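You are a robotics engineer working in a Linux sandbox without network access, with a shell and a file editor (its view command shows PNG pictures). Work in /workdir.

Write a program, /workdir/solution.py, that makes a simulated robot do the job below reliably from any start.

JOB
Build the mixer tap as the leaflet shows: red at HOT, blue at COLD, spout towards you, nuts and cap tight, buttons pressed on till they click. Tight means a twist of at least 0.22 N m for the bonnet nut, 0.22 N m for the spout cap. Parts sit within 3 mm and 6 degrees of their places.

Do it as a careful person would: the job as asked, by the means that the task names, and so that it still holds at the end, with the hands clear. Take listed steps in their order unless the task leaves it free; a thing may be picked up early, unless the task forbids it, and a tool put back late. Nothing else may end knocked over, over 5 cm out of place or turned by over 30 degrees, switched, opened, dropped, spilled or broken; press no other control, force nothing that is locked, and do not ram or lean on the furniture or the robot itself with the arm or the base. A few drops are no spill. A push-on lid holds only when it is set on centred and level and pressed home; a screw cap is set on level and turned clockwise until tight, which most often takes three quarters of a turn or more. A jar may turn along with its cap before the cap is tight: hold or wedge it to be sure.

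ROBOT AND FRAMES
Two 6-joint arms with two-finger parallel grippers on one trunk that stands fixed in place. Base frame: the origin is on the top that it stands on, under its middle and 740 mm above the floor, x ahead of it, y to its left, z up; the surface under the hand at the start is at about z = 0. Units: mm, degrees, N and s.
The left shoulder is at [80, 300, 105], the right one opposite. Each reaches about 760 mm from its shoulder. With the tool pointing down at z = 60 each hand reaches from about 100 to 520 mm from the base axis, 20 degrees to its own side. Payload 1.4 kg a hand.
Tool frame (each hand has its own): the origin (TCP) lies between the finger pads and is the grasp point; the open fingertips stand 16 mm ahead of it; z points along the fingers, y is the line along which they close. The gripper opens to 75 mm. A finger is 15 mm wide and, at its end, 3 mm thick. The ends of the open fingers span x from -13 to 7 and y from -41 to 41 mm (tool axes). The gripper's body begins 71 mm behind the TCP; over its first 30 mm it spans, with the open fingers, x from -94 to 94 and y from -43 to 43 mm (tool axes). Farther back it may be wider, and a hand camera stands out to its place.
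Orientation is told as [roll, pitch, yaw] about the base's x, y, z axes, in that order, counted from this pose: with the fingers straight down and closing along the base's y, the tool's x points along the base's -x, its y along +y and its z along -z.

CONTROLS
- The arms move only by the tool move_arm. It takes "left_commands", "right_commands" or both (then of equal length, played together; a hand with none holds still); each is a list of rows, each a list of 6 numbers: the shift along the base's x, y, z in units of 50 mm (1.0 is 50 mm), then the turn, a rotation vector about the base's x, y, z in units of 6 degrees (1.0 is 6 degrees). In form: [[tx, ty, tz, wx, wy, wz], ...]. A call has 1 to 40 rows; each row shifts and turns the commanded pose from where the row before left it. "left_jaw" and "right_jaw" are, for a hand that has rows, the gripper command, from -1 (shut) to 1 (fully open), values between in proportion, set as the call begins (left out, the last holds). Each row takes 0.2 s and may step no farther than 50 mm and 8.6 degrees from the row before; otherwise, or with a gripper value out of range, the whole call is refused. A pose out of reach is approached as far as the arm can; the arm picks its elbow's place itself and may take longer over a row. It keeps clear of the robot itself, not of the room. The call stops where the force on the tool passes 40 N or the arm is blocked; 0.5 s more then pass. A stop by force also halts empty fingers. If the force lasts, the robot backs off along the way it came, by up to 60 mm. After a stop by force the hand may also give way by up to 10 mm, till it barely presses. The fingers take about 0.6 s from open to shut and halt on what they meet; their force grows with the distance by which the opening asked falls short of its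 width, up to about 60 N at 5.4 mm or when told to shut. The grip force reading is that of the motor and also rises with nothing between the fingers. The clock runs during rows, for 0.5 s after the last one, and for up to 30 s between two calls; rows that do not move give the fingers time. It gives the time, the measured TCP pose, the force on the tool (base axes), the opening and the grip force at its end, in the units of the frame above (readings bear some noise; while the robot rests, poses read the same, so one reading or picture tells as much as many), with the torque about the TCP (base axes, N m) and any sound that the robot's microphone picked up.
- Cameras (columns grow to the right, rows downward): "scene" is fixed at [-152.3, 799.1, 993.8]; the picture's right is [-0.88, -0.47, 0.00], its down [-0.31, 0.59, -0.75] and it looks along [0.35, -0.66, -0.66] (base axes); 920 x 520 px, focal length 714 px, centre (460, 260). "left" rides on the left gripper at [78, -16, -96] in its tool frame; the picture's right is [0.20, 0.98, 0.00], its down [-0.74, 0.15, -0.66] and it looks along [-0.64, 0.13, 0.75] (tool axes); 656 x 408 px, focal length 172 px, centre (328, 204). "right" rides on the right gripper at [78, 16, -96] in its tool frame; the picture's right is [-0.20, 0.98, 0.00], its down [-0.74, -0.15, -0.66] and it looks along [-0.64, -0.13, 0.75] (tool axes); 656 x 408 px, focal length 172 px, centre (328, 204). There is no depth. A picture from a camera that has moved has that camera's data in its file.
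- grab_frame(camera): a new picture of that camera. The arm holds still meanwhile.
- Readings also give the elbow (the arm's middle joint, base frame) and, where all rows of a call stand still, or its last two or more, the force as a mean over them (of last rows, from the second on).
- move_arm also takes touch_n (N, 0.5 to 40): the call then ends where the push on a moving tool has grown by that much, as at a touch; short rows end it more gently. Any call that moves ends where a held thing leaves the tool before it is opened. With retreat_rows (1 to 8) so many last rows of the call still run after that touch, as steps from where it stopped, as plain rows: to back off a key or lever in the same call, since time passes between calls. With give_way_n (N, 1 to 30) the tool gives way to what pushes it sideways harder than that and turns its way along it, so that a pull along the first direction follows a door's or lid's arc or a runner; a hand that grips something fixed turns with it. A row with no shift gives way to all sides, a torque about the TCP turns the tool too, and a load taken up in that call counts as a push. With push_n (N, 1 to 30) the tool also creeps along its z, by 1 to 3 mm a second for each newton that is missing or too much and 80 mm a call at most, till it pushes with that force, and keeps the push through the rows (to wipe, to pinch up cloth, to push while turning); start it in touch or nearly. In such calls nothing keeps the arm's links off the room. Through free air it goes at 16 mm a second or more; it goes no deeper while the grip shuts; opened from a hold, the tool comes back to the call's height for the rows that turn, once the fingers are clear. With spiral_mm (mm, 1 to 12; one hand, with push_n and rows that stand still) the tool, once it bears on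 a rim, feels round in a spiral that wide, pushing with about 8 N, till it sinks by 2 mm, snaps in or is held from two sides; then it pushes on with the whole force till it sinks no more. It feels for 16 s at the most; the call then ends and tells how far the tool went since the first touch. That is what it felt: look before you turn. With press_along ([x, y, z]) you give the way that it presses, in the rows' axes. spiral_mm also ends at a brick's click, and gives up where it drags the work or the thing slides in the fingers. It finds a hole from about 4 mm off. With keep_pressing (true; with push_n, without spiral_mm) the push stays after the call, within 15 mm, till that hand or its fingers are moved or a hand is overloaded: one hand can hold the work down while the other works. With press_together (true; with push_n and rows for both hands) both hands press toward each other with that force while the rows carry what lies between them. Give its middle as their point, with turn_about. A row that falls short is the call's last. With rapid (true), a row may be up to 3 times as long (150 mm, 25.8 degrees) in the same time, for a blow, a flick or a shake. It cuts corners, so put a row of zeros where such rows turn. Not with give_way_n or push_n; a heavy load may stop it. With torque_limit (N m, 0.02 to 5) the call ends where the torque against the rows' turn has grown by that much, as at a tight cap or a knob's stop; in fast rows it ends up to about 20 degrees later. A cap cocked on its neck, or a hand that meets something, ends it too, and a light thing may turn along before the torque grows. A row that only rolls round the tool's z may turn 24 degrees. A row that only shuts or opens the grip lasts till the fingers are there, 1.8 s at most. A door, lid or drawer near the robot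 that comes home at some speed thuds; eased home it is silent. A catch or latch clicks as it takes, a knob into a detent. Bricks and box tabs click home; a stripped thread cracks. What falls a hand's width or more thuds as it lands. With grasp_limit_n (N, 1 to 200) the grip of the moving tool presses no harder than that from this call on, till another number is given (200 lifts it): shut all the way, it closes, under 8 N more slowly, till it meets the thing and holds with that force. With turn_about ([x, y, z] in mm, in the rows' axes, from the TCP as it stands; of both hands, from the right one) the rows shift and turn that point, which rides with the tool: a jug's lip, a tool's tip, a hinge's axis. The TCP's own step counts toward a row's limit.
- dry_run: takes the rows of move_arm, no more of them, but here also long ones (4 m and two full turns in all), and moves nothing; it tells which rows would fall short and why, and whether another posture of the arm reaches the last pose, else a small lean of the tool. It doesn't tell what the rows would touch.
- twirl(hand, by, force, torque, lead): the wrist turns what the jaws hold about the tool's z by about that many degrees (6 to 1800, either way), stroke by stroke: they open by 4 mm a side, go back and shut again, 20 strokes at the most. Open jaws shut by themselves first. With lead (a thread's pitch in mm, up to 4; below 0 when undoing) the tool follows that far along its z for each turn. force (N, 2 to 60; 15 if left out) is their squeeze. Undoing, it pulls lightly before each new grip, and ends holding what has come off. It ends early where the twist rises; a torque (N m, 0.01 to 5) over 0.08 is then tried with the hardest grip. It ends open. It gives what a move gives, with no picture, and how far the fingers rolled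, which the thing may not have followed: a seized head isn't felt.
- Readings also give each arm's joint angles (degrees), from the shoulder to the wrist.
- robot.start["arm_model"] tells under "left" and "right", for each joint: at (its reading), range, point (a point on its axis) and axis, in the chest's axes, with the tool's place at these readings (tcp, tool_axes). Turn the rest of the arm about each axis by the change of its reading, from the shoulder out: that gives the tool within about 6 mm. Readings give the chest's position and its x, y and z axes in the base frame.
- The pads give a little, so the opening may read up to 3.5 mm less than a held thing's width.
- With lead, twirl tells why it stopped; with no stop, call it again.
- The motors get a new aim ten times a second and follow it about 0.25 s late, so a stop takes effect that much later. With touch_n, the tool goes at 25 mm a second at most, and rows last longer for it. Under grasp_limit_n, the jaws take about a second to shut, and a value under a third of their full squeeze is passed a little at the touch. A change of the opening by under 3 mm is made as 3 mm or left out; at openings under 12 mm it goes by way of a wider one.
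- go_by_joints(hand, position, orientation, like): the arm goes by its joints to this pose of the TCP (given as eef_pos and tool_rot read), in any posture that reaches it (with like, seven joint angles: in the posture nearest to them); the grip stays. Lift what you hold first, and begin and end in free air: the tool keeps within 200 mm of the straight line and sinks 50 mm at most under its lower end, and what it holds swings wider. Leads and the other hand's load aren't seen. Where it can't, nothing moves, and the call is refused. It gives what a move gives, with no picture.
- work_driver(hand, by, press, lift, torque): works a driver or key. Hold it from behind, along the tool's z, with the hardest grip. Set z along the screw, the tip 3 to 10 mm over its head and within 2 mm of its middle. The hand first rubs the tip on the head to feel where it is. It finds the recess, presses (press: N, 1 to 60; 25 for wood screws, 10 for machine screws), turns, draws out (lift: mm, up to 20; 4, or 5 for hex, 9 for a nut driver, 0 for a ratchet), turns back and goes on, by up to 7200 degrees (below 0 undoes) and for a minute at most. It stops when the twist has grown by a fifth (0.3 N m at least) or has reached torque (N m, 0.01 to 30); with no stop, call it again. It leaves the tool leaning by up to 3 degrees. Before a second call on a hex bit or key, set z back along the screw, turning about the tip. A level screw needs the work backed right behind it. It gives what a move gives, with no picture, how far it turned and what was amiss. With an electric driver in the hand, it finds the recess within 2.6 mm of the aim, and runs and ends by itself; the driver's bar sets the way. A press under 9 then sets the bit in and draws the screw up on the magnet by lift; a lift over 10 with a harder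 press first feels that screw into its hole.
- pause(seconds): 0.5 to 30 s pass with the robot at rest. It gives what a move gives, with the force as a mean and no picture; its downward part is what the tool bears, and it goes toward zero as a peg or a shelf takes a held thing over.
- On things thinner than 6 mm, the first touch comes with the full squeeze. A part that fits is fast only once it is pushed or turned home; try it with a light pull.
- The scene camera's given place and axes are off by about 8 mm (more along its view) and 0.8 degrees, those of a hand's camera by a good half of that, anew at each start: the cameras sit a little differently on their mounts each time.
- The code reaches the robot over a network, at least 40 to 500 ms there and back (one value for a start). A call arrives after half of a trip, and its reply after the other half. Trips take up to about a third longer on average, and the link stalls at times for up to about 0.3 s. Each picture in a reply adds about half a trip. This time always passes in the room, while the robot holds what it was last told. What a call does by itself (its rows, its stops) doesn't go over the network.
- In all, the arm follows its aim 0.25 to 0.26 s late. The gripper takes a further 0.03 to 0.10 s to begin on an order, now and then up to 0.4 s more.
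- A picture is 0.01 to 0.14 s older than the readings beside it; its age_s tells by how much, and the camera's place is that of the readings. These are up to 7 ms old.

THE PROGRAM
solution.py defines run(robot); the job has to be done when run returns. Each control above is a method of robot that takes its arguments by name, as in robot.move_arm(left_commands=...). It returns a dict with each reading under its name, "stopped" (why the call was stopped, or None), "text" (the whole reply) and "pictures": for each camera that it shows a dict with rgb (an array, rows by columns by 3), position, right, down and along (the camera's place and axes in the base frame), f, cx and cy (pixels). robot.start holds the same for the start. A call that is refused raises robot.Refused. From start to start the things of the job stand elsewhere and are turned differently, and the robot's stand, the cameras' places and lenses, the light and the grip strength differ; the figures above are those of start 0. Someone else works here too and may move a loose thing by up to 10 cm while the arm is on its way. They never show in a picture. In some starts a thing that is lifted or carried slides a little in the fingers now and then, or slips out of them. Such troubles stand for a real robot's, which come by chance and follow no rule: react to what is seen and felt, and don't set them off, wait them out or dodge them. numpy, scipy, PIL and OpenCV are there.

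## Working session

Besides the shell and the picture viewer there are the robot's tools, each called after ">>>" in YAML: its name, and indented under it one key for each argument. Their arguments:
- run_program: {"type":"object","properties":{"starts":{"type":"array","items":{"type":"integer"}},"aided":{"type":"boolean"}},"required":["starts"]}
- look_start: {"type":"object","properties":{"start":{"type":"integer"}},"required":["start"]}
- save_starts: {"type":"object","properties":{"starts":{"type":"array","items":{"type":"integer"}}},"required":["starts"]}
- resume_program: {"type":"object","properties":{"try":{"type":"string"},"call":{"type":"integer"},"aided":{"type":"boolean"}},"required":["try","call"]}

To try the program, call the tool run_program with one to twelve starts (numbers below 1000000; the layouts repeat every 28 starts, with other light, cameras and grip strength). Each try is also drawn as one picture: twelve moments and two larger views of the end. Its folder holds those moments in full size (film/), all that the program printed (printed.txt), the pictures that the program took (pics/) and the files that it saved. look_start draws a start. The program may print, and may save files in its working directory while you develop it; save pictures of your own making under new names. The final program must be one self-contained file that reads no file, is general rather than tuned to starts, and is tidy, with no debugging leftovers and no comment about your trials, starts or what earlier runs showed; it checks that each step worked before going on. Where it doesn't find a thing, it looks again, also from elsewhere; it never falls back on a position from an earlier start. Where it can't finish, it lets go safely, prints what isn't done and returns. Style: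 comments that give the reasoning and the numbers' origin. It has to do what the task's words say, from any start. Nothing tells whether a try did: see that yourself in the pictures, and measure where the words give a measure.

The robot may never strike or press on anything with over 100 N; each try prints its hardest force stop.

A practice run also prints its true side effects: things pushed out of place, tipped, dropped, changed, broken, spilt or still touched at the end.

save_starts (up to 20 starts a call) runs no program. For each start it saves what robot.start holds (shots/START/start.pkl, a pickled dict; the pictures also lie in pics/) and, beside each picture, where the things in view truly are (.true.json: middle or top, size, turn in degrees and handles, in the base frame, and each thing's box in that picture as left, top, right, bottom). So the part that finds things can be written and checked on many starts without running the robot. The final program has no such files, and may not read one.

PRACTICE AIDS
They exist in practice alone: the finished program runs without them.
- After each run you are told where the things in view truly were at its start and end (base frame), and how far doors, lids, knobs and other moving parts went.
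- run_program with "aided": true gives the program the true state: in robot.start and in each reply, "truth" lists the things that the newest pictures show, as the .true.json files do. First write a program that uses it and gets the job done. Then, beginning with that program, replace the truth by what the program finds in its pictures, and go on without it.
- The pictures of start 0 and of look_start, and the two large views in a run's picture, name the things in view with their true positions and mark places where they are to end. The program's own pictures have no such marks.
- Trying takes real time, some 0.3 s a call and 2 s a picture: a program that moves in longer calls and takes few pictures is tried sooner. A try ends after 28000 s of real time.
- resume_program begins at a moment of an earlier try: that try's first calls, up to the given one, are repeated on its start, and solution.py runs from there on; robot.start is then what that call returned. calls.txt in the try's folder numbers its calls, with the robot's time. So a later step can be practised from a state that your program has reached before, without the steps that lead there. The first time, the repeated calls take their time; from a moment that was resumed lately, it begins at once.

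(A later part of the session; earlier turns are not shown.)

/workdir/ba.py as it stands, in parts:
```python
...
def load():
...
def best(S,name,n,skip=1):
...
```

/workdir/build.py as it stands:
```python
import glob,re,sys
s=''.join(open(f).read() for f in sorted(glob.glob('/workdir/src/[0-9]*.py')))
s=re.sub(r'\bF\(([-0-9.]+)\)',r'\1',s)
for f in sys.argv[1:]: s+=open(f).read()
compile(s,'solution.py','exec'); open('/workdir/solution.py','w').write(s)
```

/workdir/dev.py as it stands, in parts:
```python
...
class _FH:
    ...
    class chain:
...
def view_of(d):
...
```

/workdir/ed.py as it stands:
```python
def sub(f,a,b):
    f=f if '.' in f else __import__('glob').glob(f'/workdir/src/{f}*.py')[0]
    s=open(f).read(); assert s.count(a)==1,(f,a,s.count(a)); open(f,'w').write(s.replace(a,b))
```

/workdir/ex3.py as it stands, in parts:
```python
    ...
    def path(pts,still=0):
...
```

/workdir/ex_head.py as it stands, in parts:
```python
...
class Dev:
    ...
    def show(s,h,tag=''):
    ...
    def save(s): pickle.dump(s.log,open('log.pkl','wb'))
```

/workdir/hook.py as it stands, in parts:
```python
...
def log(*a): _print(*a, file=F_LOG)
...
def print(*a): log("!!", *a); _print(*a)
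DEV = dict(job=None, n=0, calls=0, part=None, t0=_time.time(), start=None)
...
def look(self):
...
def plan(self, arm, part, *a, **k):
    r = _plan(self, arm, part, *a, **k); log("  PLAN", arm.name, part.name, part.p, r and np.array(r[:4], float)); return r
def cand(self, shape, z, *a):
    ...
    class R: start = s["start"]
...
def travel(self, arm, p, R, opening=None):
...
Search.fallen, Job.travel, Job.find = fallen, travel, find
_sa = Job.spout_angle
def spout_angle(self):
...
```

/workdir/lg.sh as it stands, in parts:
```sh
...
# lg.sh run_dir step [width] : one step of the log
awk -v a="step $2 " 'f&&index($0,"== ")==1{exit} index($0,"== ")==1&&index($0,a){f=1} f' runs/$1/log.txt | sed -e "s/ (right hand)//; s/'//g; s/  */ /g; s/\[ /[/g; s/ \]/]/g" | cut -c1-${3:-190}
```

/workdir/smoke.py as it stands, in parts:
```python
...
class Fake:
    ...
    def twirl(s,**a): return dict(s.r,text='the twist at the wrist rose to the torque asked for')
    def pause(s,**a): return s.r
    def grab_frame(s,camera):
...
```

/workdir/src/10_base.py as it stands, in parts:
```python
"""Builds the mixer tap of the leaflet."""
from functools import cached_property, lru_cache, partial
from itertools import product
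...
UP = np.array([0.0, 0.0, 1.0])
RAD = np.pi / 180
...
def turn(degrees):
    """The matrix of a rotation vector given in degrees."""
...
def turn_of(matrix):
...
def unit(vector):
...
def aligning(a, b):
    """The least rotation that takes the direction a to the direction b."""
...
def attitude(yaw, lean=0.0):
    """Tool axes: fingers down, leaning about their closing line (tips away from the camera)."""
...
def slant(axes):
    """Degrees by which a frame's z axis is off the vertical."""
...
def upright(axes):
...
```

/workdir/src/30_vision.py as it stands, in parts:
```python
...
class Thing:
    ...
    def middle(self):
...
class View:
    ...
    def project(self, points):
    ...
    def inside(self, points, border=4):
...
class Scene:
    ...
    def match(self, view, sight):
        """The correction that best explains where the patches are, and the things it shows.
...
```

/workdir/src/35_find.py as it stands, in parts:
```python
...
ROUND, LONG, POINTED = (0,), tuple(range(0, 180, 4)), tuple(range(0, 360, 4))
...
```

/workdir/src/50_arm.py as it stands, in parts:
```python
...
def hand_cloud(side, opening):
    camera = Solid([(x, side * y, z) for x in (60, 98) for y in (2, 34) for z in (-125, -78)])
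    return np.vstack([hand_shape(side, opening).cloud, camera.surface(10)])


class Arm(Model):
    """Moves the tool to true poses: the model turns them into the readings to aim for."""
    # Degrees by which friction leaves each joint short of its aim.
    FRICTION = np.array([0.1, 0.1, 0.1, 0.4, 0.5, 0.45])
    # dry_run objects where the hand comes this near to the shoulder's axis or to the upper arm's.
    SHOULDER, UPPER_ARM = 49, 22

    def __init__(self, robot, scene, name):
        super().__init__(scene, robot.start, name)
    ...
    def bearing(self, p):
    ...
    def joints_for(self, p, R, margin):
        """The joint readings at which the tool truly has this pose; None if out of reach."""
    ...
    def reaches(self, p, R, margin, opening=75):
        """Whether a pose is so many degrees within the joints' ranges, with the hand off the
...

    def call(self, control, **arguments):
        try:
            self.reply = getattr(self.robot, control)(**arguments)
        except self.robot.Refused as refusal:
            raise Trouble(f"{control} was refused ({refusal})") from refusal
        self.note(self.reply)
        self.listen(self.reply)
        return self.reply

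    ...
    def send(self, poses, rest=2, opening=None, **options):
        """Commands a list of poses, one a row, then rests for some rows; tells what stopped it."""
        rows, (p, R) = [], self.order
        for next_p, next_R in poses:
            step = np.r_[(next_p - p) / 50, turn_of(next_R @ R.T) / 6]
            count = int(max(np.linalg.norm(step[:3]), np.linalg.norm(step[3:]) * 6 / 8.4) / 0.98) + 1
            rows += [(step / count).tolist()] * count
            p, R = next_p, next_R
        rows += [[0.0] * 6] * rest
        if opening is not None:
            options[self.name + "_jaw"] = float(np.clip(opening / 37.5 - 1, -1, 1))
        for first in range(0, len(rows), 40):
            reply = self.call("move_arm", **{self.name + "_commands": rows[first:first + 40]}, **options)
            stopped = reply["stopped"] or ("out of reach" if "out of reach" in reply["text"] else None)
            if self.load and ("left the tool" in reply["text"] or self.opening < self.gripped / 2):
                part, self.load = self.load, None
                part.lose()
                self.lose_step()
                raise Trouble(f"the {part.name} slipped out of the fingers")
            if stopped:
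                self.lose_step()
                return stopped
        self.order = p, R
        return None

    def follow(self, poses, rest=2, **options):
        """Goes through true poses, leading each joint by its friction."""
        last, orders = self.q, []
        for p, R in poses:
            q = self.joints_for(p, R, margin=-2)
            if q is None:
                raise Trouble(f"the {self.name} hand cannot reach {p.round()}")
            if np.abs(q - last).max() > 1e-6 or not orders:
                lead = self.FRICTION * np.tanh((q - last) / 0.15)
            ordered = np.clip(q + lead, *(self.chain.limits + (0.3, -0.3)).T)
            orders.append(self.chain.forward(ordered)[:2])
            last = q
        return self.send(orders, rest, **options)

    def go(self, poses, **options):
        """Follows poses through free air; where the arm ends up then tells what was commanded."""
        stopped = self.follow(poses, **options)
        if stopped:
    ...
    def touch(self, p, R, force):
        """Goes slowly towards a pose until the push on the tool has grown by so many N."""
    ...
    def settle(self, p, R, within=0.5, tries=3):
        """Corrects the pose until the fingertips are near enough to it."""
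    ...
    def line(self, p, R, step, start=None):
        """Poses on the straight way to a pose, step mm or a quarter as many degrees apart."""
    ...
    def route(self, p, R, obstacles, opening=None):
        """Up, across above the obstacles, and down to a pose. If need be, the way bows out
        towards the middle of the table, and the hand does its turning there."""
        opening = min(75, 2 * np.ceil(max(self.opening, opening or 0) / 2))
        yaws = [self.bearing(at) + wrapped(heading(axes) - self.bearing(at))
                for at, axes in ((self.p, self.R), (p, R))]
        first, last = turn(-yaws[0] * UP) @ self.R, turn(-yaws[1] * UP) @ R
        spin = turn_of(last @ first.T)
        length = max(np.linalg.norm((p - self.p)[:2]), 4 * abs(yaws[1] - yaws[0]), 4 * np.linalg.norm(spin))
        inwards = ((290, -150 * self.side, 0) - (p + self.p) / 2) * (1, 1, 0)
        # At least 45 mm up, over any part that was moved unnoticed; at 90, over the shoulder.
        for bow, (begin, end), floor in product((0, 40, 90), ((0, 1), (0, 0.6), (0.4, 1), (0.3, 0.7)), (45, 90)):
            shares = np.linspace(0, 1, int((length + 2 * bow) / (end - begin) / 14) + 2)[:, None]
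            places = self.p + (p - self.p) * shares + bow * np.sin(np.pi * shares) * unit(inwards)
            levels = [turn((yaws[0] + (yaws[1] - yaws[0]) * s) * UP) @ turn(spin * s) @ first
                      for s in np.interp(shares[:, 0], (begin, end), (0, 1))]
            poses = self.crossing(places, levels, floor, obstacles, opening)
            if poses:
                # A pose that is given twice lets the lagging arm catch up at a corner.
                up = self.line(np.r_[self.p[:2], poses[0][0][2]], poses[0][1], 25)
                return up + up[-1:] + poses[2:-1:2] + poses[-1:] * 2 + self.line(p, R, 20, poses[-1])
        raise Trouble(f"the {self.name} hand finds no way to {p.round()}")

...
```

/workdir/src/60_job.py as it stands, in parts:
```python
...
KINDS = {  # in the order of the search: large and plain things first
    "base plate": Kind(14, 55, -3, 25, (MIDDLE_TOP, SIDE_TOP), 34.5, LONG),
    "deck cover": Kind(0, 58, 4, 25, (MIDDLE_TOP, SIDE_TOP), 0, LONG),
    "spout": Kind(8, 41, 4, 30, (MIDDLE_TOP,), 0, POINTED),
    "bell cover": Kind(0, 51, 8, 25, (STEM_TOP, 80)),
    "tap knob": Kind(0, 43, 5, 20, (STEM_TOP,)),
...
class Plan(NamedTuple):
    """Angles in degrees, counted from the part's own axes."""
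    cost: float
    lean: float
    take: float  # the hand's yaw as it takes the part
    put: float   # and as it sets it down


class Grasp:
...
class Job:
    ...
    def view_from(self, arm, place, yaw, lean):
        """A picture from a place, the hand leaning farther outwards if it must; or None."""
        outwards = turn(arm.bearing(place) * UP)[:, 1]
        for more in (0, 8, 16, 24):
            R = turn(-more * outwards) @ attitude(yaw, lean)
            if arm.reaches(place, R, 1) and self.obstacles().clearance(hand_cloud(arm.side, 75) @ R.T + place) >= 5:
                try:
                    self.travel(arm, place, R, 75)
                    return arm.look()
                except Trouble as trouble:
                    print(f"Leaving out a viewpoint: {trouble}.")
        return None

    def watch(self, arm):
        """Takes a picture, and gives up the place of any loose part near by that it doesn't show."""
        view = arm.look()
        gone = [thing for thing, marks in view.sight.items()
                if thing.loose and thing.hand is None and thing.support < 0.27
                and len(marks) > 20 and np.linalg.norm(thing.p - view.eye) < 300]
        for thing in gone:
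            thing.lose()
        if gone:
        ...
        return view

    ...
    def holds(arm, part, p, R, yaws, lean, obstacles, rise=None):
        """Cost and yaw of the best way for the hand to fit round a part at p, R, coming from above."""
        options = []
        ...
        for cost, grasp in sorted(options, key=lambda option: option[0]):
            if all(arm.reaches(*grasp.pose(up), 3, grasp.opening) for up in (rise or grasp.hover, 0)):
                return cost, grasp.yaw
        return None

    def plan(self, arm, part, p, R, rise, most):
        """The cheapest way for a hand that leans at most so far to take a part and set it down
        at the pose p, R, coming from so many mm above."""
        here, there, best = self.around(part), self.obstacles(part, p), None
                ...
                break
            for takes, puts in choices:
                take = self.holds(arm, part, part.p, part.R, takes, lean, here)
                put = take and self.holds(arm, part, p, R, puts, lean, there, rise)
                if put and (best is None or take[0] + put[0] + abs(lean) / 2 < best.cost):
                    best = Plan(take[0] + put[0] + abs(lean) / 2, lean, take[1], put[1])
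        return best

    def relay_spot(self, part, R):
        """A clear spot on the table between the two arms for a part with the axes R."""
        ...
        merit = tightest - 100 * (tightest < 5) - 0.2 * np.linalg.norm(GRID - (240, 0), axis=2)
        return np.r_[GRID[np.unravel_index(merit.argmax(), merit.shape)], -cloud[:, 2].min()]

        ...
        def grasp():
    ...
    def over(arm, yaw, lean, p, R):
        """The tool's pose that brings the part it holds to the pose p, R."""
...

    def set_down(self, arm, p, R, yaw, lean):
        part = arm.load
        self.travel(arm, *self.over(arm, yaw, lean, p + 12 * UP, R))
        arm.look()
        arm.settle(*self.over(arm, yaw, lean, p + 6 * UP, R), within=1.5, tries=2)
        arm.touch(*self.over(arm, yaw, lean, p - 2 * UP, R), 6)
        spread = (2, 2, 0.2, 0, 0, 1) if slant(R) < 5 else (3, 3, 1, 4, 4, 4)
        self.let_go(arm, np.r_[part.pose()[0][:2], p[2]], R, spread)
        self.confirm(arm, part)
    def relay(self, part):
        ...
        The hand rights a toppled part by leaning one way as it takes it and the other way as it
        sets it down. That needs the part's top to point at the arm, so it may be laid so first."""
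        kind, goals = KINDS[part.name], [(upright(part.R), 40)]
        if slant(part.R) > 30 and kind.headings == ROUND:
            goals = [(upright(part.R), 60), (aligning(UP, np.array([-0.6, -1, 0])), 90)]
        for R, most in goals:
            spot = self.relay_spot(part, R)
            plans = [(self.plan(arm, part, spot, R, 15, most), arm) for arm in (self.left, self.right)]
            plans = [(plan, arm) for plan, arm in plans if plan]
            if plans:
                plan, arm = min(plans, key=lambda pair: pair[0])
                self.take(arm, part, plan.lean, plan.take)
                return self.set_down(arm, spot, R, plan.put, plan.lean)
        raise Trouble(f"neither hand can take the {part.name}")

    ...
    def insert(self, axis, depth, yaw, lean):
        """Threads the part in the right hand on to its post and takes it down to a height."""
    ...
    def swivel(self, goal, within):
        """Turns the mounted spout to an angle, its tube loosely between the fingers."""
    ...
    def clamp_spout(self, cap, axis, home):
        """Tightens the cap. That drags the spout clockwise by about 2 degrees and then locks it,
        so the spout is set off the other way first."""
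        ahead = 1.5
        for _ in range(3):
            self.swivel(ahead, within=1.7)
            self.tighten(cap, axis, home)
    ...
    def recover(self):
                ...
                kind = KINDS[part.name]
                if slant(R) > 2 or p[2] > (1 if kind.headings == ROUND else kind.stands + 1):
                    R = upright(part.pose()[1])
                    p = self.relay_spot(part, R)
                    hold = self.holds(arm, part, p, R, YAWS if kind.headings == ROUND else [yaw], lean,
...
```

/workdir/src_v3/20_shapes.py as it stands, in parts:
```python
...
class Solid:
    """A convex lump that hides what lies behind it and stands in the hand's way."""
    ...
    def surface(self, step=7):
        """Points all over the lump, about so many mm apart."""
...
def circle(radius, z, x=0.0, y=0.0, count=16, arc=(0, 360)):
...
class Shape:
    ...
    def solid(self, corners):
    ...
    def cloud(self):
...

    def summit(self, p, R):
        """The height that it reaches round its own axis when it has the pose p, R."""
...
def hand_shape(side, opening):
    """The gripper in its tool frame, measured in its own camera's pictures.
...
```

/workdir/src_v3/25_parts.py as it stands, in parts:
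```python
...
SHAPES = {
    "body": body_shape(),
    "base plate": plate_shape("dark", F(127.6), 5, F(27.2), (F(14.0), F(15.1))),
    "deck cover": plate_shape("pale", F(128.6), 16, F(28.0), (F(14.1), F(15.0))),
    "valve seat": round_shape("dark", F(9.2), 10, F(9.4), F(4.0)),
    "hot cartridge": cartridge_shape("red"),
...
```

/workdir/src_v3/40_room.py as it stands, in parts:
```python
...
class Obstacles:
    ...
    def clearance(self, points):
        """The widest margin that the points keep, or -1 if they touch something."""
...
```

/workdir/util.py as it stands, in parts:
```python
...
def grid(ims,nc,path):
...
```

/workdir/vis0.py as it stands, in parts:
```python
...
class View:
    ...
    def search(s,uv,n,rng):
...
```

```bash
cd /workdir; grep -B4 -A14 "bell cover is not" runs/017_start49/log.txt | grep -v settle | sed -e "s/ (right hand)//; s/'//g; s/  */ /g" | cut -c1-200 | grep -v travel/travel; echo; grep -A32 "valve seat slipped" runs/017_start45/log.txt | grep -v settle | sed -e "s/ (right hand)//; s/'//g; s/  */ /g" | cut -c1-200
```

```text
== bonnet nut -100.0 step 7 call 312 real 1314s
 PLAN right bonnet nut [432.4 -73.6 0.1] [ 9.1 0. 65. 5. ]
 LOOK 104 take/approach bonnet nut sup 0.76 at [118.8 117.6 0.1] tilt [0. 0.] hd 0.4 sw -0.52 {deck cover: 0.32, bell cover: 0.09}
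!! Trouble: the bell cover is not where it was.
 LOOK 105 <genexpr>/view_from bonnet nut sup 0.95 at [118.8 117.6 0.1] tilt [0. 0.] hd 0.4 sw -0.52 {base plate: 0.05, deck cover: 0.39}
 LOOK 106 <genexpr>/view_from bonnet nut sup 0.86 at [118.8 117.6 0.1] tilt [0. 0.] hd 0.5 sw -0.52 
 LOOK 107 <genexpr>/view_from bonnet nut sup None at [118.8 117.6 0.1] tilt [0. 0.] hd 0.5 sw -0.52 {base plate: 0.09}
 SEEK 1 bell cover [ 447.9 -221.3 0.3] [105, 106, 107]
 CAND [bell cover] 0 3 [(0.76, 0.5, [448.0, -221.0]), (0.54, 0.29, [526.0, 178.0]), (0.46, 0.19, [180.0, -401.0])]
 FALLEN 3 0.49 [ 448.3 -221.4 0.8] axis [-0.01, -0.01, 1.0] hd -1 1s
 PLAN right bonnet nut [432.4 -73.7 0.1] [10.1 0. 85. 5. ]
 LOOK 108 take/approach bonnet nut sup 0.75 at [118.8 117.6 0.1] tilt [0. 0.] hd 0.5 sw -0.51 {deck cover: 0.33}
 663 #323 r take/approach 4 tcp [118.6 118.4 22.6] F [ 1.1 -0.3 0.5] w 61.5 g 0.1
 LOOK 109 take/approach bonnet nut sup 0.72 at [118.7 117.6 0.1] tilt [0. 0.] hd 0.5 sw -0.50 
--
== bell cover 100.0 step 8 call 430 real 1593s
 PLAN right bell cover [ 448.4 -221.1 0.2] [12.7 0. 80. 40. ]
 LOOK 139 take/approach bell cover sup 0.57 at [136.6 -29.5 0.2] tilt [0. 0.] hd -1.2 sw -0.06 {body: 0.39, bell cover: 0.11}
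!! Trouble: the bell cover is not where it was.
 LOOK 140 <genexpr>/view_from bell cover sup 0.54 at [136.5 -29.5 0.3] tilt [0. 0.] hd -1.2 sw -0.06 {base plate: 0.17}
 LOOK 141 <genexpr>/view_from bell cover sup 0.67 at [136.5 -29.5 0.3] tilt [0. 0.] hd -1.2 sw -0.06 {deck cover: 0.25}
 LOOK 142 <genexpr>/view_from bell cover sup 0.58 at [136.5 -29.6 0.3] tilt [0. 0.] hd -1.2 sw -0.06 
 SEEK 2 bell cover [ 408.9 -311.7 0.3] [140, 141, 142]
 CAND [bell cover] 0 3 [(0.66, 0.59, [408.0, -312.0]), (0.52, 0.24, [179.0, -406.0]), (0.29, 0.27, [311.0, -406.0])]
 PLAN right bell cover [ 448.2 -221.1 0.3] [ 13.7 0. 100. 40. ]
 LOOK 143 take/approach bell cover sup 0.8 at [136.4 -29.6 0.3] tilt [0. 0.] hd -1.1 sw -0.06 
 972 #441 r take/approach 5 tcp [137.6 -28.5 28.7] F [-0.1 -1.2 1. ] w 72.9 g 0.1
 LOOK 144 take/approach bell cover sup 0.69 at [136.4 -29.5 0.3] tilt [0. 0.] hd -1.1 sw -0.06 {base plate: 0.37}

!! Trouble: the valve seat slipped out of the fingers.
 196 #112 r travel/travel 14 {right_jaw: 1.0} tcp [-70.9 25.2 149. ] F [ 0.7 0. -0.9] w 74.6 g 0.1
 LOOK 44 <genexpr>/view_from 
 201 #114 r travel/travel 16 {right_jaw: 1.0} tcp [-69.9 23. 151. ] F [-0.1 0.1 0.7] w 74.6 g 0.0
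 LOOK 45 <genexpr>/view_from 
 206 #116 r travel/travel 17 {right_jaw: 1.0} tcp [-70. 25. 149.6] F [1.5 0.3 0.3] w 74.6 g 0.0
 LOOK 46 <genexpr>/view_from 
 SEEK 1 valve seat [ 267.6 -153.5 69.8] [44, 45, 46]
 CAND [valve seat] 0 3 [(0.51, 0.73, [252.0, -115.0]), (0.23, 0.25, [46.0, -210.0]), (0.25, 0.22, [598.0, -190.0])]
 PLAN right valve seat [ 253.1 -115.2 0. ] [ 18.4 5. 5. 340. ]
 212 #118 r travel/travel 14 {right_jaw: -0.23} tcp [-69.5 74.9 34.8] F [-0.3 -0.3 0.7] w 29.3 g 0.1
 LOOK 47 take/approach valve seat sup 0.77 at [-68.9 74.7 0. ] tilt [0. 0.] hd -0.1 sw -0.21 
 214 #120 r take/approach 4 tcp [-71.6 73.7 27.6] F [-3.7 -3.5 17.4] w 28.8 g 0.0
 LOOK 48 take/approach valve seat sup 0.89 at [-68.9 74.7 0. ] tilt [0. 0.] hd -0.1 sw -0.20 
 222 #125 r place/take 5 {grasp_limit_n: 40, right_jaw: -1.0} tcp [-71. 77.6 24.5] F [-4.8 -4.1 26. ] w 0.0 g 41.9
 224 #126 r place/take 4 {right_jaw: -0.24} tcp [-73.1 87.2 25.3] F [-1.3 2.2 26.1] w 28.6 g 0.0
!! Trouble: the fingers did not close on the valve seat.
 PLAN right valve seat [ 253.1 -115.1 0. ] [ 19.3 -5. 100. 340. ]
 230 #127 r travel/travel 22 {right_jaw: -0.23} tcp [-67. 79.1 29.3] F [0.5 0.3 1.4] w 29.0 g 0.1
 LOOK 49 take/approach valve seat sup 0.41 at [-69. 74.7 0. ] tilt [0. 0.] hd 0.0 sw -0.21 
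 235 #131 r take/approach 3 tcp [-68. 77.3 22.4] F [-0.7 -0.6 0.2] w 29.0 g 0.1
 LOOK 50 take/approach valve seat sup 0.36 at [-69. 74.6 0. ] tilt [0. 0.] hd 0.1 sw -0.22 {valve seat: 0.36}
 243 #136 r place/take 5 {grasp_limit_n: 40, right_jaw: -1.0} tcp [-69.5 75.9 21. ] F [-0.1 0. -0.7] w 17.8 g 32.4
 245 #137 r place/take 4 tcp [-69.4 76.1 35.1] F [ 0.7 0.3 -1.3] w 17.8 g 32.4 foot [-69.3 74.8 14.1]
 LOOK 51 place/take valve seat sup 0.59 at [-69.6 76.1 14. ] tilt [ 0.4 -0.6] hd 0.2 sw -0.34 inhand [-1.8 0.2 20.8] 5.6 
```

```bash
cd /workdir; cat > frc.py <<'EOF'
import re,sys,glob,numpy as np
for f in sorted(sum((glob.glob(f'runs/{a}*/log.txt') for a in sys.argv[1:]),[])):
    step='';last=None
    for l in open(f):
        if l.startswith('=='): step=' '.join(l.split()[1:-4])
        m=re.match(r'\s+(\d+) #(\d+) (\w) (\S+).*tcp (\[.*?\]).* F \[(.*?)\]',l)
        if m:
            F=np.array(m[6].split(),float)
            if np.linalg.norm(F)>9 and not re.search('touch|push|stroke|mount/tighten',m[4]) and 'left the tool' not in l:
                if last!=(step,m[4].split('/')[0]): print(f.split('/')[1],step,'#'+m[2],m[3],m[4],re.sub(' +',' ',m[5]),F)
                last=(step,m[4].split('/')[0])
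EOF
python3 frc.py 014 017 | cut -c1-150; python3 cr.py 017_start49 420 "bell cover:60:104,139:d" "valve seat:1:104" 2>&1 | tail -3; cat cr.py
```

```text
014_start32 bonnet nut 100.0 step 6 #264 r tighten/settle [ 0.3 98.8 94.8] [-1.7  2.  20.1]
014_start32 bonnet nut -100.0 step 7 #355 r tighten/settle [ -2.1 -102.1 94.4] [ 0.1  5.  24.5]
014_start32 spout cap 0.0 step 18 #752 r tighten/settle [ -3.6 -0.7 132.7] [ 1.8  4.1 37.9]
014_start38 diverter 0.0 step 14 #649 r place/let_go [ 1.5 3.3 126.8] [3.2 2.6 8.7]
014_start39 spout cap 0.0 step 18 #681 r approach/travel [-195. -168.3 69.7] [17.   8.7  2.1]
014_start41 diverter 0.0 step 14 #577 r place/let_go [ -1.1 2.9 127.1] [ 2.6  3.4 12.1]
014_start42 diverter 0.0 step 14 #566 r place/let_go [ -1.2 3.5 127.2] [ 2.1  3.  11.4]
014_start42 bearing ring 0.0 step 17 #622 l approach/travel [-142.7 -77.9 128.5] [-2.4 22.9 17.5]
014_start44 bonnet nut 100.0 step 6 #254 r tighten/settle [-0.4 97.9 93.7] [-1.7  2.9 18.7]
017_start45 valve seat -100.0 step 3 #120 r take/approach [-71.6 73.7 27.6] [-3.7 -3.5 17.4]
017_start45 valve seat -100.0 step 3 #122 r approach/settle [-71.5 72.9 25.8] [-4.4 -4.7 22.1]
017_start45 valve seat -100.0 step 3 #125 r place/take [-71. 77.6 24.5] [-4.8 -4.1 26. ]
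017_start47 base plate 0.0 step 0 #64 r place/let_go [ 3.6 -5. 48.4] [ 1.7  0.2 11.6]
017_start49 diverter 0.0 step 14 #774 r approach/settle [-90. 163.3 17.7] [-2.  -3.8  9. ]
017_start49 diverter 0.0 step 14 #886 r take/approach [-88.9 160.7 19. ] [-2.4 -4.   8.3]
017_start49 diverter 0.0 step 14 #888 r approach/settle [-90. 160.5 18.1] [-4.  -8.6 14.8]
# cr.py run name size half n1 n2 ... : crops round a thing from ov pickles
from util import *
import sys,pickle
def crop(run,n,name,size,half,dots=False,which=None):
    d=pickle.load(open(f'/workdir/runs/{run}/ov/{n}.pkl','rb'))
    def pr(P):
        l=(P-d['eye'])@d['axes']; return l[...,:2]/l[...,2:]*d['focal']+d['centre']
    if isinstance(name,str):
        c=[t for t in d['things'] if t[0]==name]; t=min(c,key=lambda t:np.linalg.norm(t[1]-d['tool'][0])); P=t[1]+t[2][:,2]*8
    else: P=name
    c=pr(P); k=size/(2*half*d['focal']/np.linalg.norm(P-d['eye']))
    M=np.array([[-k,0,size/2+k*c[0]],[0,-k,size/2+k*c[1]]]); im=cv2.warpAffine(d['rgb'],M,(size,size),flags=cv2.INTER_CUBIC); im=(255*(im/255)**.7).astype(np.uint8)
    if dots:
        for t in d['things']:
            if t[4] is not None:
                for q in pr(t[4][:,:3]@t[2].T+t[1])@M[:,:2].T+M[:,2]: cv2.circle(im,tuple(np.round(q*8).astype(int)),9,(0,255,0),-1,cv2.LINE_AA,3)
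    cv2.putText(im,str(n),(2,12),0,.45,(255,255,0)); return im
if __name__=='__main__':
    run,size=sys.argv[1],int(sys.argv[2]); ims=[]
    for a in sys.argv[3:]:
        name,half,ns=a.split(':')[:3]
        ims+=[crop(run,n,name,size,float(half),a.endswith(':d')) for n in ns.split(',')]
    grid(ims,1600//size,'/workdir/v/a.png')
```

```bash
cd /workdir; export OMP_NUM_THREADS=1; cat > t15.py <<'EOF'
from dev import *
import re,sys
np.set_printoptions(suppress=True,precision=1,linewidth=200)
def hull(side,op):
    # slanted back of each finger
    s=np.linspace(0,1,40)[:,None]
    return np.vstack([(1-s)*np.array([-11,side*sg*(op/2+o0),16-3])+s*np.array([-94,side*sg*(op/2+o1),-54]) for sg in(1,-1) for o0,o1 in((0,0),(2,12),(3,25))])
out=[]
for run in sorted(glob.glob('runs/017*')+glob.glob('runs/014_start3*')):
    F=None
    for l in open(run+'/log.txt'):
        m=re.search(r' F \[(.*?)\]',l)
        if m: F=np.array(m[1].split(),float)
        m=re.match(r'\s+LOOK (\d+) (\S+) (.{12})',l)
        if not m or not re.search('approach|arrived|tighten',m[2]): continue
        d=pickle.load(open(f'{run}/ov/{m[1]}.pkl','rb')); p,R=d['tool']
        P=hull(1 if d['hand']=='right' else -1,d['opening'])@R.T+p; best=(-99,)
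        for name,tp,tR,held,*_ in d['things']:
            if held or name not in SHAPES or np.linalg.norm(tp-p)>220 or np.linalg.norm((tp-p-11*R[:,2])[:2])<6 and name not in('body','deck cover'): continue
            loc=(P-tp)@tR
            for s in SHAPES[name].solids:
                dep=-(loc@s.planes[:,:3].T+s.planes[:,3]).max(1); k=dep.argmax()
                if dep[k]>best[0]: best=(dep[k],name,k%40)
        if best[0]>-2: print(run[5:],m[1],m[2],m[3],'depth %.1f'%best[0],best[1:],F)
EOF
python3 t15.py | cut -c1-150 | head -70
```

```text
017_start45 42 take/approach valve seat s depth -1.3 ('body', np.int64(12)) [ 0.3 -0.6 -0.2]
017_start45 47 take/approach valve seat s depth 3.6 ('body', np.int64(25)) [-0.3 -0.3  0.7]
017_start45 48 take/approach valve seat s depth 5.8 ('body', np.int64(27)) [-3.7 -3.5 17.4]
017_start45 189 take/approach hot button s depth 0.7 ('body', np.int64(12)) [ 0.  -0.4  1.1]
017_start45 238 take/approach bearing ring depth -0.9 ('body', np.int64(10)) [-0.3  0.1  0.4]
017_start47 194 take/approach cold button  depth -1.5 ('deck cover', np.int64(26)) [-0.5  0.4  1. ]
017_start48 162 take/approach bell cover s depth -1.7 ('spout', np.int64(15)) [ 0.4 -0.8  0.7]
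017_start48 252 take/approach bearing ring depth 2.6 ('body', np.int64(12)) [0.6 0.7 1.4]
```

```bash
cd /workdir; export OMP_NUM_THREADS=1; cat > t16.py <<'EOF'
from dev import *
import re,sys
np.set_printoptions(suppress=True,precision=1,linewidth=200)
# all obstacle points (tool frame) that lay within a finger's slab in force-free pictures: x vs z, plotted; the contact case in red
im=np.full((600,1400,3),255,np.uint8)
def px(x,z,k): return int(k*700+(x+110)*5.5),int((z+80)*5.5)
for run in sorted(glob.glob('runs/017*')+glob.glob('runs/014*')):
    F=None
    for l in open(run+'/log.txt'):
        m=re.search(r' F \[(.*?)\]',l)
        if m: F=np.array(m[1].split(),float)
        m=re.match(r'\s+LOOK (\d+) (\S+) (.{12})',l)
        if not m or not re.search('approach|arrived|tighten',m[2]): continue
        hit=run.endswith('017_start45') and m[1]=='48'
        if np.linalg.norm(F)>4 and not hit: continue
        d=pickle.load(open(f'{run}/ov/{m[1]}.pkl','rb')); p,R=d['tool']; side=1 if d['hand']=='right' else -1
        for name,tp,tR,held,*_ in d['things']:
            if held or name not in SHAPES or np.linalg.norm(tp-p)>220 or np.linalg.norm((tp-p-11*R[:,2])[:2])<6 and name not in('body','deck cover'): continue
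            key=name+'_'
            if key not in globals(): globals()[key]=np.vstack([s.surface(2.5) for s in SHAPES[name].solids])
            L=(globals()[key]@tR.T+tp-p)@R
            for k,sg in enumerate((-1,1)):
                out=L[:,1]*side*sg-d['opening']/2
                for x,y,z in L[(out>0.5)&(out<3+np.clip(-13-L[:,2],0,99)*.2)&(L[:,0]>-110)&(L[:,0]<15)&(L[:,2]<25)]:
                    if hit: globals().setdefault('H',[]).append(px(x,z,k))
                    else: cv2.circle(im,px(x,z,k),1,(90,90,90),-1)
for q in H: cv2.circle(im,q,2,(255,0,0),-1)
for k,(a,b) in enumerate(((-11.6,-46.9),(-15.1,-39.4))):
    cv2.polylines(im,[np.array([px(*q,k) for q in((7,-68),(7,15.5),(-7,15.5),(a,8),(b,-40),(-63,-54),(-96,-54),(-96,-70))])],0,(0,0,255),1)
Image.fromarray(im).save('v/a.png')
EOF
python3 t16.py
```

```text
(no output)
```

View /workdir/v/a.png

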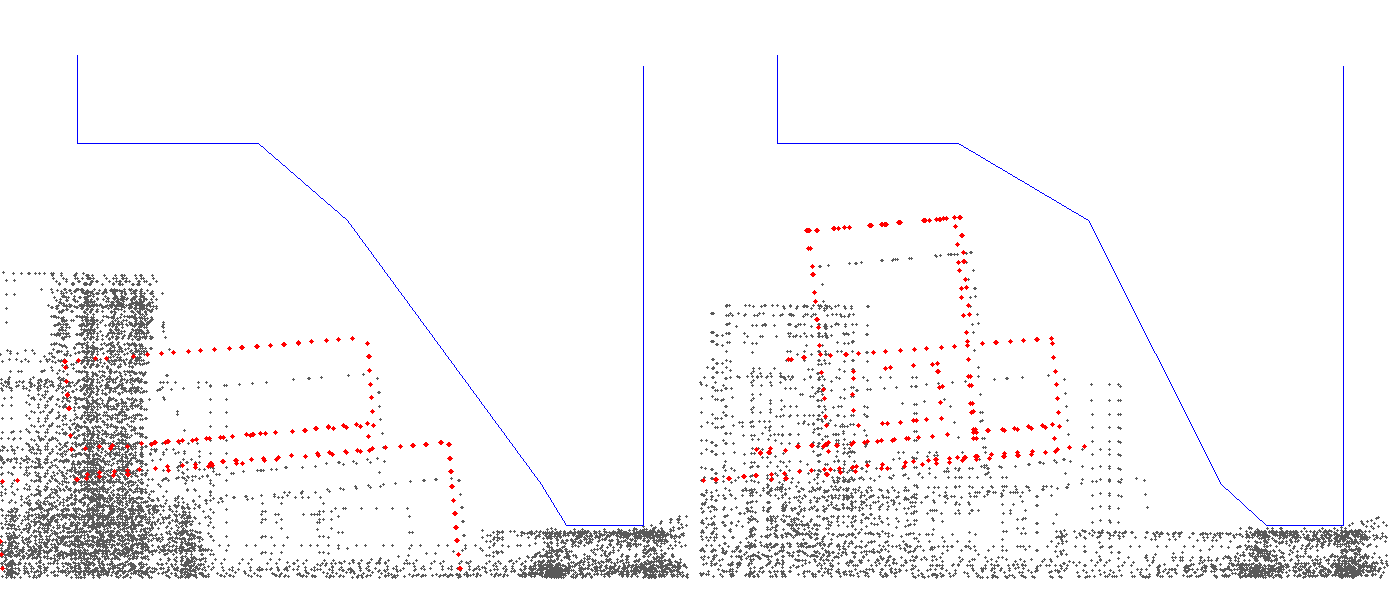

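```bash
cd /workdir; export OMP_NUM_THREADS=1; cat > t17.py <<'EOF'
from dev import *
import sys
ims=[]
for n in sys.argv[2:]:
    d=pickle.load(open(f'runs/{sys.argv[1]}/ov/{n}.pkl','rb')); v=view_of(d); im=(255*(cv2.resize(d['rgb'],None,fx=1.2,fy=1.2)/255)**.75).astype(np.uint8)
    for name,p,R,held,m,sup,sw in d['things']:
        if m is not None:
            for u in (v.project(m[:,:3]@R.T+p)+.5)*1.2-.5: cv2.circle(im,tuple(np.round(u*8).astype(int)),5,(0,255,0) if sup>.4 else (255,0,255),-1,cv2.LINE_AA,3)
    ims.append(np.ascontiguousarray(im[::-1,::-1]))
grid(ims,2,'v/a.png')
EOF
python3 t17.py 017_start49 104 139
```

```text
(no output)
```

View /workdir/v/a.png

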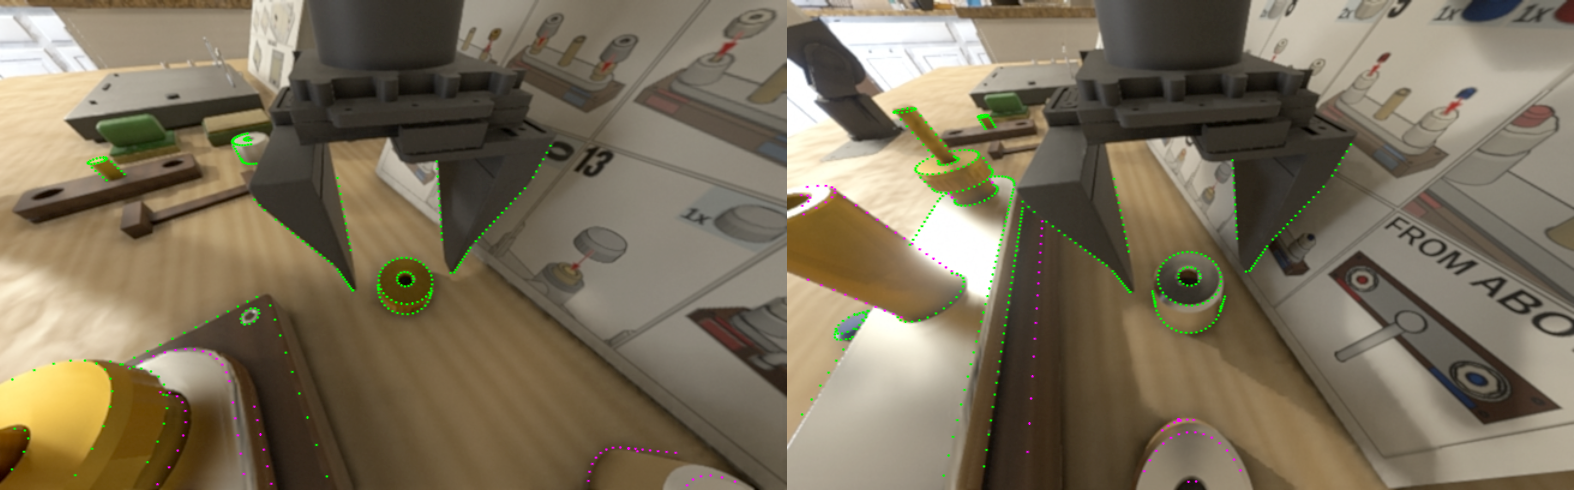

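```bash
cd /workdir; export OMP_NUM_THREADS=1; cat > /tmp/e3.py <<'EOF'
import sys; sys.path.insert(0,'/workdir')
from ed import sub
sub('50','''    camera = Solid([(x, side * y, z) for x in (60, 98) for y in (2, 34) for z in (-125, -78)])
    return np.vstack([hand_shape(side, opening).cloud, camera.surface(10)])''','''    """Points all over the hand; a finger's slanted back touches things sooner than it seems to."""
    camera = Solid([(x, side * y, z) for x in (60, 98) for y in (2, 34) for z in (-125, -78)])
    back = [(-13, 0, 13), (-13, 2, 13), (-85, 0, -54), (-85, 25, -54), (-45, 0, -54), (-45, 20, -54)]
    backs = [Solid([(x, sign * (opening / 2 + out), z) for x, out, z in back]) for sign in (1, -1)]
    return np.vstack([hand_shape(side, opening).cloud, camera.surface(10), *(solid.surface() for solid in backs)])''')
sub('50','''    def call(self, control, **arguments):''','''    def allowed(self, poses, skip=0):
        """Near the arm's base, asks dry_run whether the poses after the first few are clear of it."""
        if min(np.linalg.norm((p - self.chain.points[0])[:2]) for p, _ in poses) > 190:
            return True
        orders = [self.order] + self.orders(poses[::-(len(poses) // 40 + 1)][::-1])
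        rows = [row(*pair).tolist() for pair in zip(orders, orders[1:])]
        try:
            text = self.robot.dry_run(**{self.name + "_commands": rows})["text"]
        except self.robot.Refused:  # too long a way to be judged
            return True
        return all(int(number) <= skip for number in re.findall(r"row (\\d+)", text))

    def may_visit(self, poses):
        """The same for poses that are come at from open space, with 3 mm to spare."""
        base, (p, R) = self.chain.points[0], poses[0]
        out = unit((p - base) * (1, 1, 0))
        clear = base * (1, 1, 0) + 260 * out + 100 * UP, attitude(self.bearing(p))
        return self.allowed([clear] + [(p - 3 * out, R) for p, R in poses], skip=1)

    def call(self, control, **arguments):''')
sub('50','''        rows, (p, R) = [], self.order
        for next_p, next_R in poses:
            step = np.r_[(next_p - p) / 50, turn_of(next_R @ R.T) / 6]
            count = int(max(np.linalg.norm(step[:3]), np.linalg.norm(step[3:]) * 6 / 8.4) / 0.98) + 1
            rows += [(step / count).tolist()] * count
            p, R = next_p, next_R
''','''        rows, poses = [], [self.order] + poses
        for step in map(row, poses, poses[1:]):
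            count = int(max(np.linalg.norm(step[:3]), np.linalg.norm(step[3:]) * 6 / 8.4) / 0.98) + 1
            rows += [(step / count).tolist()] * count
''')
sub('50','''        self.order = p, R
        return None

    def follow(self, poses, rest=2, **options):
        """Goes through true poses, leading each joint by its friction."""
''','''        self.order = poses[-1]
        return None

    def orders(self, poses):
        """What to command for some true poses, leading each joint by its friction."""
''')
sub('50','''            last = q
        return self.send(orders, rest, **options)
''','''            last = q
        return orders

    def follow(self, poses, rest=2, **options):
        return self.send(self.orders(poses), rest, **options)
''')
sub('50','''class Arm(Model):''','''def row(pose, next_pose):
    """The row of move_arm that leads from one pose to the next."""
    return np.r_[(next_pose[0] - pose[0]) / 50, turn_of(next_pose[1] @ pose[1].T) / 6]


class Arm(Model):''')
sub('50','''                return up + up[-1:] + poses[2:-1:2] + poses[-1:] * 2 + self.line(p, R, 20, poses[-1])
''','''                way = up + up[-1:] + poses[2:-1:2] + poses[-1:] * 2 + self.line(p, R, 20, poses[-1])
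                if all(self.joints_for(*pose, margin=-2) is not None for pose in way) and self.allowed(way):
                    return way
''')
sub('50','''        if min(np.linalg.norm((p - self.chain.points[0])[:2]) for p, _ in poses) > 190:
            return True
''','''        if min(np.linalg.norm((p - self.chain.points[0])[:2]) for p, _ in poses) > 190:
            return True
        if any(self.joints_for(*pose, margin=-2) is None for pose in poses):
            return False
''')
sub('50','''if all(self.joints_for(*pose, margin=-2) is not None for pose in way) and self.allowed(way):''','''if self.allowed(way):''')
sub('10','from functools','import re\nfrom functools')
sub('60','''            if all(arm.reaches(*grasp.pose(up), 3, grasp.opening) for up in (rise or grasp.hover, 0)):
''','''            poses = [grasp.pose(rise or grasp.hover), grasp.pose()]
            if all(arm.reaches(*pose, 3, grasp.opening) for pose in poses) and arm.may_visit(poses):
''')
sub('60','''        """A picture from a place, the hand leaning farther outwards if it must; or None."""
        outwards = turn(arm.bearing(place) * UP)[:, 1]
        for more in (0, 8, 16, 24):
            R = turn(-more * outwards) @ attitude(yaw, lean)
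            if arm.reaches(place, R, 1) and self.obstacles().clearance(hand_cloud(arm.side, 75) @ R.T + place) >= 5:
                try:
                    self.travel(arm, place, R, 75)
                    return arm.look()
                except Trouble as trouble:
                    print(f"Leaving out a viewpoint: {trouble}.")
        return None
''','''        """A picture from a place, or None. If it must, the hand leans farther outwards, or
        keeps nearer to the middle of the table."""
        inwards, obstacles = unit(((300, -150 * arm.side, 0) - place) * (1, 1, 0)), self.obstacles()
        for shift, more in product((0, 40, 80), (0, 8, 16, 24)):
            p = place + shift * inwards
            R = turn(-more * turn(arm.bearing(p) * UP)[:, 1]) @ attitude(yaw, lean)
            if arm.reaches(p, R, 1) and obstacles.clearance(hand_cloud(arm.side, 75) @ R.T + p) >= 5:
                try:
                    self.travel(arm, p, R, 75)
                    return arm.look()
                except Trouble as trouble:
                    print(f"Leaving out a viewpoint: {trouble}.")
        return None
''')
sub('60','''        """Takes a picture, and gives up the place of any loose part near by that it doesn't show."""''','''        """Takes a picture, and gives up the place of any loose part that it should show well but doesn't."""''')
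sub('60','''                and len(marks) > 20 and np.linalg.norm(thing.p - view.eye) < 300]''','''                and len(marks) > 20 and np.linalg.norm(thing.p - view.eye) < 300 and view.inside(thing.middle(), 50)]''')
sub('60','''    put: float   # and as it sets it down
''','''    put: float   # and as it sets it down
    tilt: float  # by which the part is then still tilted
''')
sub('60','''    def plan(self, arm, part, p, R, rise, most):
        """The cheapest way for a hand that leans at most so far to take a part and set it down
        at the pose p, R, coming from so many mm above."""''','''    def plan(self, arm, part, p, R, rise, most, slack=0):
        """The cheapest way for a hand that leans at most so far to take a part and set it down
        at the pose p, R, coming from so many mm above; the part may stay tilted by the slack."""''')
sub('60','''            for takes, puts in choices:
                take = self.holds(arm, part, part.p, part.R, takes, lean, here)
                put = take and self.holds(arm, part, p, R, puts, lean, there, rise)
                if put and (best is None or take[0] + put[0] + abs(lean) / 2 < best.cost):
                    best = Plan(take[0] + put[0] + abs(lean) / 2, lean, take[1], put[1])''','''            tilt = np.clip(lean, -slack, slack)
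            for takes, puts in choices:
                take = self.holds(arm, part, part.p, part.R, takes, lean, here)
                put = take and self.holds(arm, part, p, R, puts, lean - tilt, there, rise)
                if put and (best is None or take[0] + put[0] + abs(lean) / 2 < best.cost):
                    best = Plan(take[0] + put[0] + abs(lean) / 2, lean, take[1], put[1], tilt)''')
sub('60','''    def set_down(self, arm, p, R, yaw, lean):
        part = arm.load
        self.travel(arm, *self.over(arm, yaw, lean, p + 12 * UP, R))
        arm.look()
        arm.settle(*self.over(arm, yaw, lean, p + 6 * UP, R), within=1.5, tries=2)
        arm.touch(*self.over(arm, yaw, lean, p - 2 * UP, R), 6)
        spread = (2, 2, 0.2, 0, 0, 1) if slant(R) < 5 else (3, 3, 1, 4, 4, 4)
''','''    def set_down(self, arm, p, R, yaw, lean, tilt=0):
        """Leaves the held part at the pose p, R; from a tilt it rocks there by itself."""
        part, tilted = arm.load, R @ attitude(yaw, lean - tilt) @ attitude(yaw, lean).T
        rim = part.shape.lowest(R) - part.shape.lowest(tilted)

        def pose(z):
            return self.over(arm, yaw, lean, p + (rim + z) * UP, tilted)

        self.travel(arm, *pose(12))
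        arm.look()
        arm.settle(*pose(6), within=1.5, tries=2)
        arm.touch(*pose(-2), 6)
        spread = (3, 3, 0.2, 0, 0, 1) if slant(R) < 5 else (3, 3, 1, 4, 4, 4)
''')
sub('60','''        sets it down. That needs the part's top to point at the arm, so it may be laid so first."""
        kind, goals = KINDS[part.name], [(upright(part.R), 40)]
        if slant(part.R) > 30 and kind.headings == ROUND:
            goals = [(upright(part.R), 60), (aligning(UP, np.array([-0.6, -1, 0])), 90)]
        for R, most in goals:
            spot = self.relay_spot(part, R)
            plans = [(self.plan(arm, part, spot, R, 15, most), arm) for arm in (self.left, self.right)]
''','''        sets it down. That needs the part's top to point at the arm, so it may be laid so first."""
        goals = [(upright(part.R), 40, 0)]
        if slant(part.R) > 30 and KINDS[part.name].headings == ROUND:
            safe = 0.45 * np.arctan2(part.shape.cloud[:, 0].max(), part.shape.top / 2) / RAD  # of its tipping angle
            goals = [(upright(part.R), 75, safe), (aligning(UP, np.array([-0.6, -1, 0])), 90, 0)]
        for R, *limits in goals:
            spot = self.relay_spot(part, R)
            plans = [(self.plan(arm, part, spot, R, 15, *limits), arm) for arm in (self.left, self.right)]
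''')
sub('60','spot, R, plan.put, plan.lean)\n        raise','spot, R, plan.put, plan.lean, plan.tilt)\n        raise')
sub('60','''                if slant(R) > 2 or p[2] > (1 if kind.headings == ROUND else kind.stands + 1):
                    R = upright(part.pose()[1])
''','''                if 2 < slant(R) < 60 or p[2] + part.shape.lowest(R) > 2 + kind.stands * (kind.headings != ROUND):
                    R = upright(R) if slant(R) < 60 else R
''')
sub('60','''merit.shape)], -cloud[:, 2].min()]''','''merit.shape)], -part.shape.lowest(R)]''')
sub('20','''    def summit(self''','''    def lowest(self, R):
        return (self.cloud @ R[2]).min()

    def summit(self''')
sub('60','''drags the spout clockwise by about 2 degrees''','''drags the spout clockwise by 2 to 3 degrees''')
sub('60','''        ahead = 1.5
        for _ in range(3):
            self.swivel(ahead, within=1.7)''','''        ahead = 2.5
        for _ in range(3):
            self.swivel(ahead, within=1.3)''')
sub('smoke.py','''    def pause(s''','''    def dry_run(s,**a): return dict(text='every row is in reach')
    def pause(s''')
sub('hook.py','r and np.array(r[:4], float)','r and np.array(r, float)')
sub('hook.py','''_sa = Job.spout_angle''','''_allowed = Arm.allowed
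def allowed(self, poses, skip=0):
    real = self.robot
    class Spy:
        Refused = real.Refused
        def dry_run(s, **k):
            DEV["dry"] = DEV.get("dry", 0) + 1; r = real.dry_run(**k)
            if "every row" not in r["text"]: log("  DRY", DEV["dry"], skip, poses[-1][0], r["text"][:260])
            return r
    self.robot = Spy()
    try: return _allowed(self, poses, skip)
    finally: self.robot = real
Arm.allowed = allowed
_sa = Job.spout_angle''')
EOF
python3 /tmp/e3.py && python3 build.py hook.py && python3 smoke.py 009_start3 | cut -c1-100 | tail -52; head -5 runs/013_start0/calls.txt; wc -l runs/013_start0/calls.txt
```

```text
== valve seat 100.0 step 2 call 104 real 11s
  PLAN right valve seat [ 243.  -106.4    0. ] [11.6  0.  90.  40.   0. ]
== valve seat -100.0 step 3 call 129 real 12s
  PLAN right valve seat [170.6 -43.5   0. ] [ 7.5  0.  65.   0.   0. ]
== hot cartridge 100.0 step 4 call 154 real 13s
  PLAN right hot cartridge [204.2 229.8   6. ] None
  PLAN left hot cartridge [204.2 229.8   6. ] [  7.4   0.  335.  300.    0. ]
  PLAN right hot cartridge [204.2 229.8   6. ] None
  PLAN right hot cartridge [240.7  -0.1   0. ] [ 7.4  0.  95.  40.   0. ]
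== cold cartridge -100.0 step 5 call 197 real 19s
  PLAN right cold cartridge [304.5 222.    6. ] None
  PLAN left cold cartridge [304.5 222.    6. ] [  7.8   0.  340.  310.    0. ]
  PLAN right cold cartridge [304.5 222.    6. ] [27.3 40.  65.  60.   0. ]
  PLAN right cold cartridge [240.2  -0.6   0. ] [ 7.5  0.  90.   0.   0. ]
== bonnet nut 100.0 step 6 call 238 real 26s
  PLAN right bonnet nut [ 447.3 -139.6   -0.1] [12.  5. 65. 40.  0.]
== bonnet nut -100.0 step 7 call 302 real 28s
  PLAN right bonnet nut [449.3 -59.5   0.1] [ 10.8   0.  100.    0.    0. ]
== bell cover 100.0 step 8 call 368 real 30s
  PLAN right bell cover [ 420.9 -224.1    0.1] [14.2  5.  15.  40.   0. ]
== bell cover -100.0 step 9 call 403 real 31s
  PLAN right bell cover [ 416.4 -295.1    0.1] [10.9  0.  30.   0.   0. ]
== tap knob 100.0 step 10 call 438 real 32s
  PLAN right tap knob [370.9 183.7   0.2] None
  PLAN left tap knob [370.9 183.7   0.2] [ 12.3   0.  355.   25.    0. ]
  PLAN right tap knob [370.9 183.7   0.2] [25.4 35.  70.  60.   0. ]
  PLAN right tap knob [238.4  -0.6   0. ] [ 9.9  5.  30.  40.   0. ]
== tap knob -100.0 step 11 call 479 real 39s
  PLAN right tap knob [590.  173.5   0. ] None
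  PLAN left tap knob [590.  173.5   0. ] [ 19.9  25.  345.  300.    0. ]
  PLAN right tap knob [590.  173.5   0. ] None
  PLAN right tap knob [238.4  -0.4   0. ] [  7.4   0.  105.    0.    0. ]
== hot button 100.0 step 12 call 522 real 45s
  PLAN right hot button [ 204.3 -128.1   -0. ] [10.6  5.  65.  40.   0. ]
== cold button -100.0 step 13 call 559 real 46s
  PLAN right cold button [ 233.7 -206.2   -0. ] [10.5  0.  90.   0.   0. ]
== diverter 0.0 step 14 call 596 real 47s
  PLAN right diverter [254.1 226.2   6. ] None
  PLAN left diverter [254.1 226.2   6. ] [ 15.8   0.  340.    0.    0. ]
  PLAN right diverter [254.1 226.2   6. ] [27.9 30.  70.  60.   0. ]
  PLAN right diverter [240.7  -0.3   0. ] [ 7.4  0.  40.  25.   0. ]
== bearing ring 0.0 step 15 call 641 real 54s
  PLAN right bearing ring [ 155.8 -226.4   -0. ] [22.3  0.  10.  25.   0. ]
== spout 0.0 step 16 call 667 real 55s
  PLAN right spout [ 458.4 -380.3    7.9] [14.5  0.  20.  20.   0. ]
== bearing ring 0.0 step 17 call 691 real 56s
  PLAN right bearing ring [ 222.8 -312.9    0. ] [ 11.7   0.  275.   15.    0. ]
== spout cap 0.0 step 18 call 717 real 57s
  PLAN right spout cap [ 138.9 -390.3   -0. ] [10.6  0.  10.  15.   0. ]
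!! The tap is built.
END real 59s [('base plate', array([ 0. ,  0. , 30.6])), ('deck cover', array([ 0. ,  0. , 35.2])), 
The tap is built.
1 2.1 s move_arm
2 2.4 s dry_run
3 2.7 s dry_run
4 3.0 s dry_run
5 3.3 s dry_run
1501 runs/013_start0/calls.txt
```

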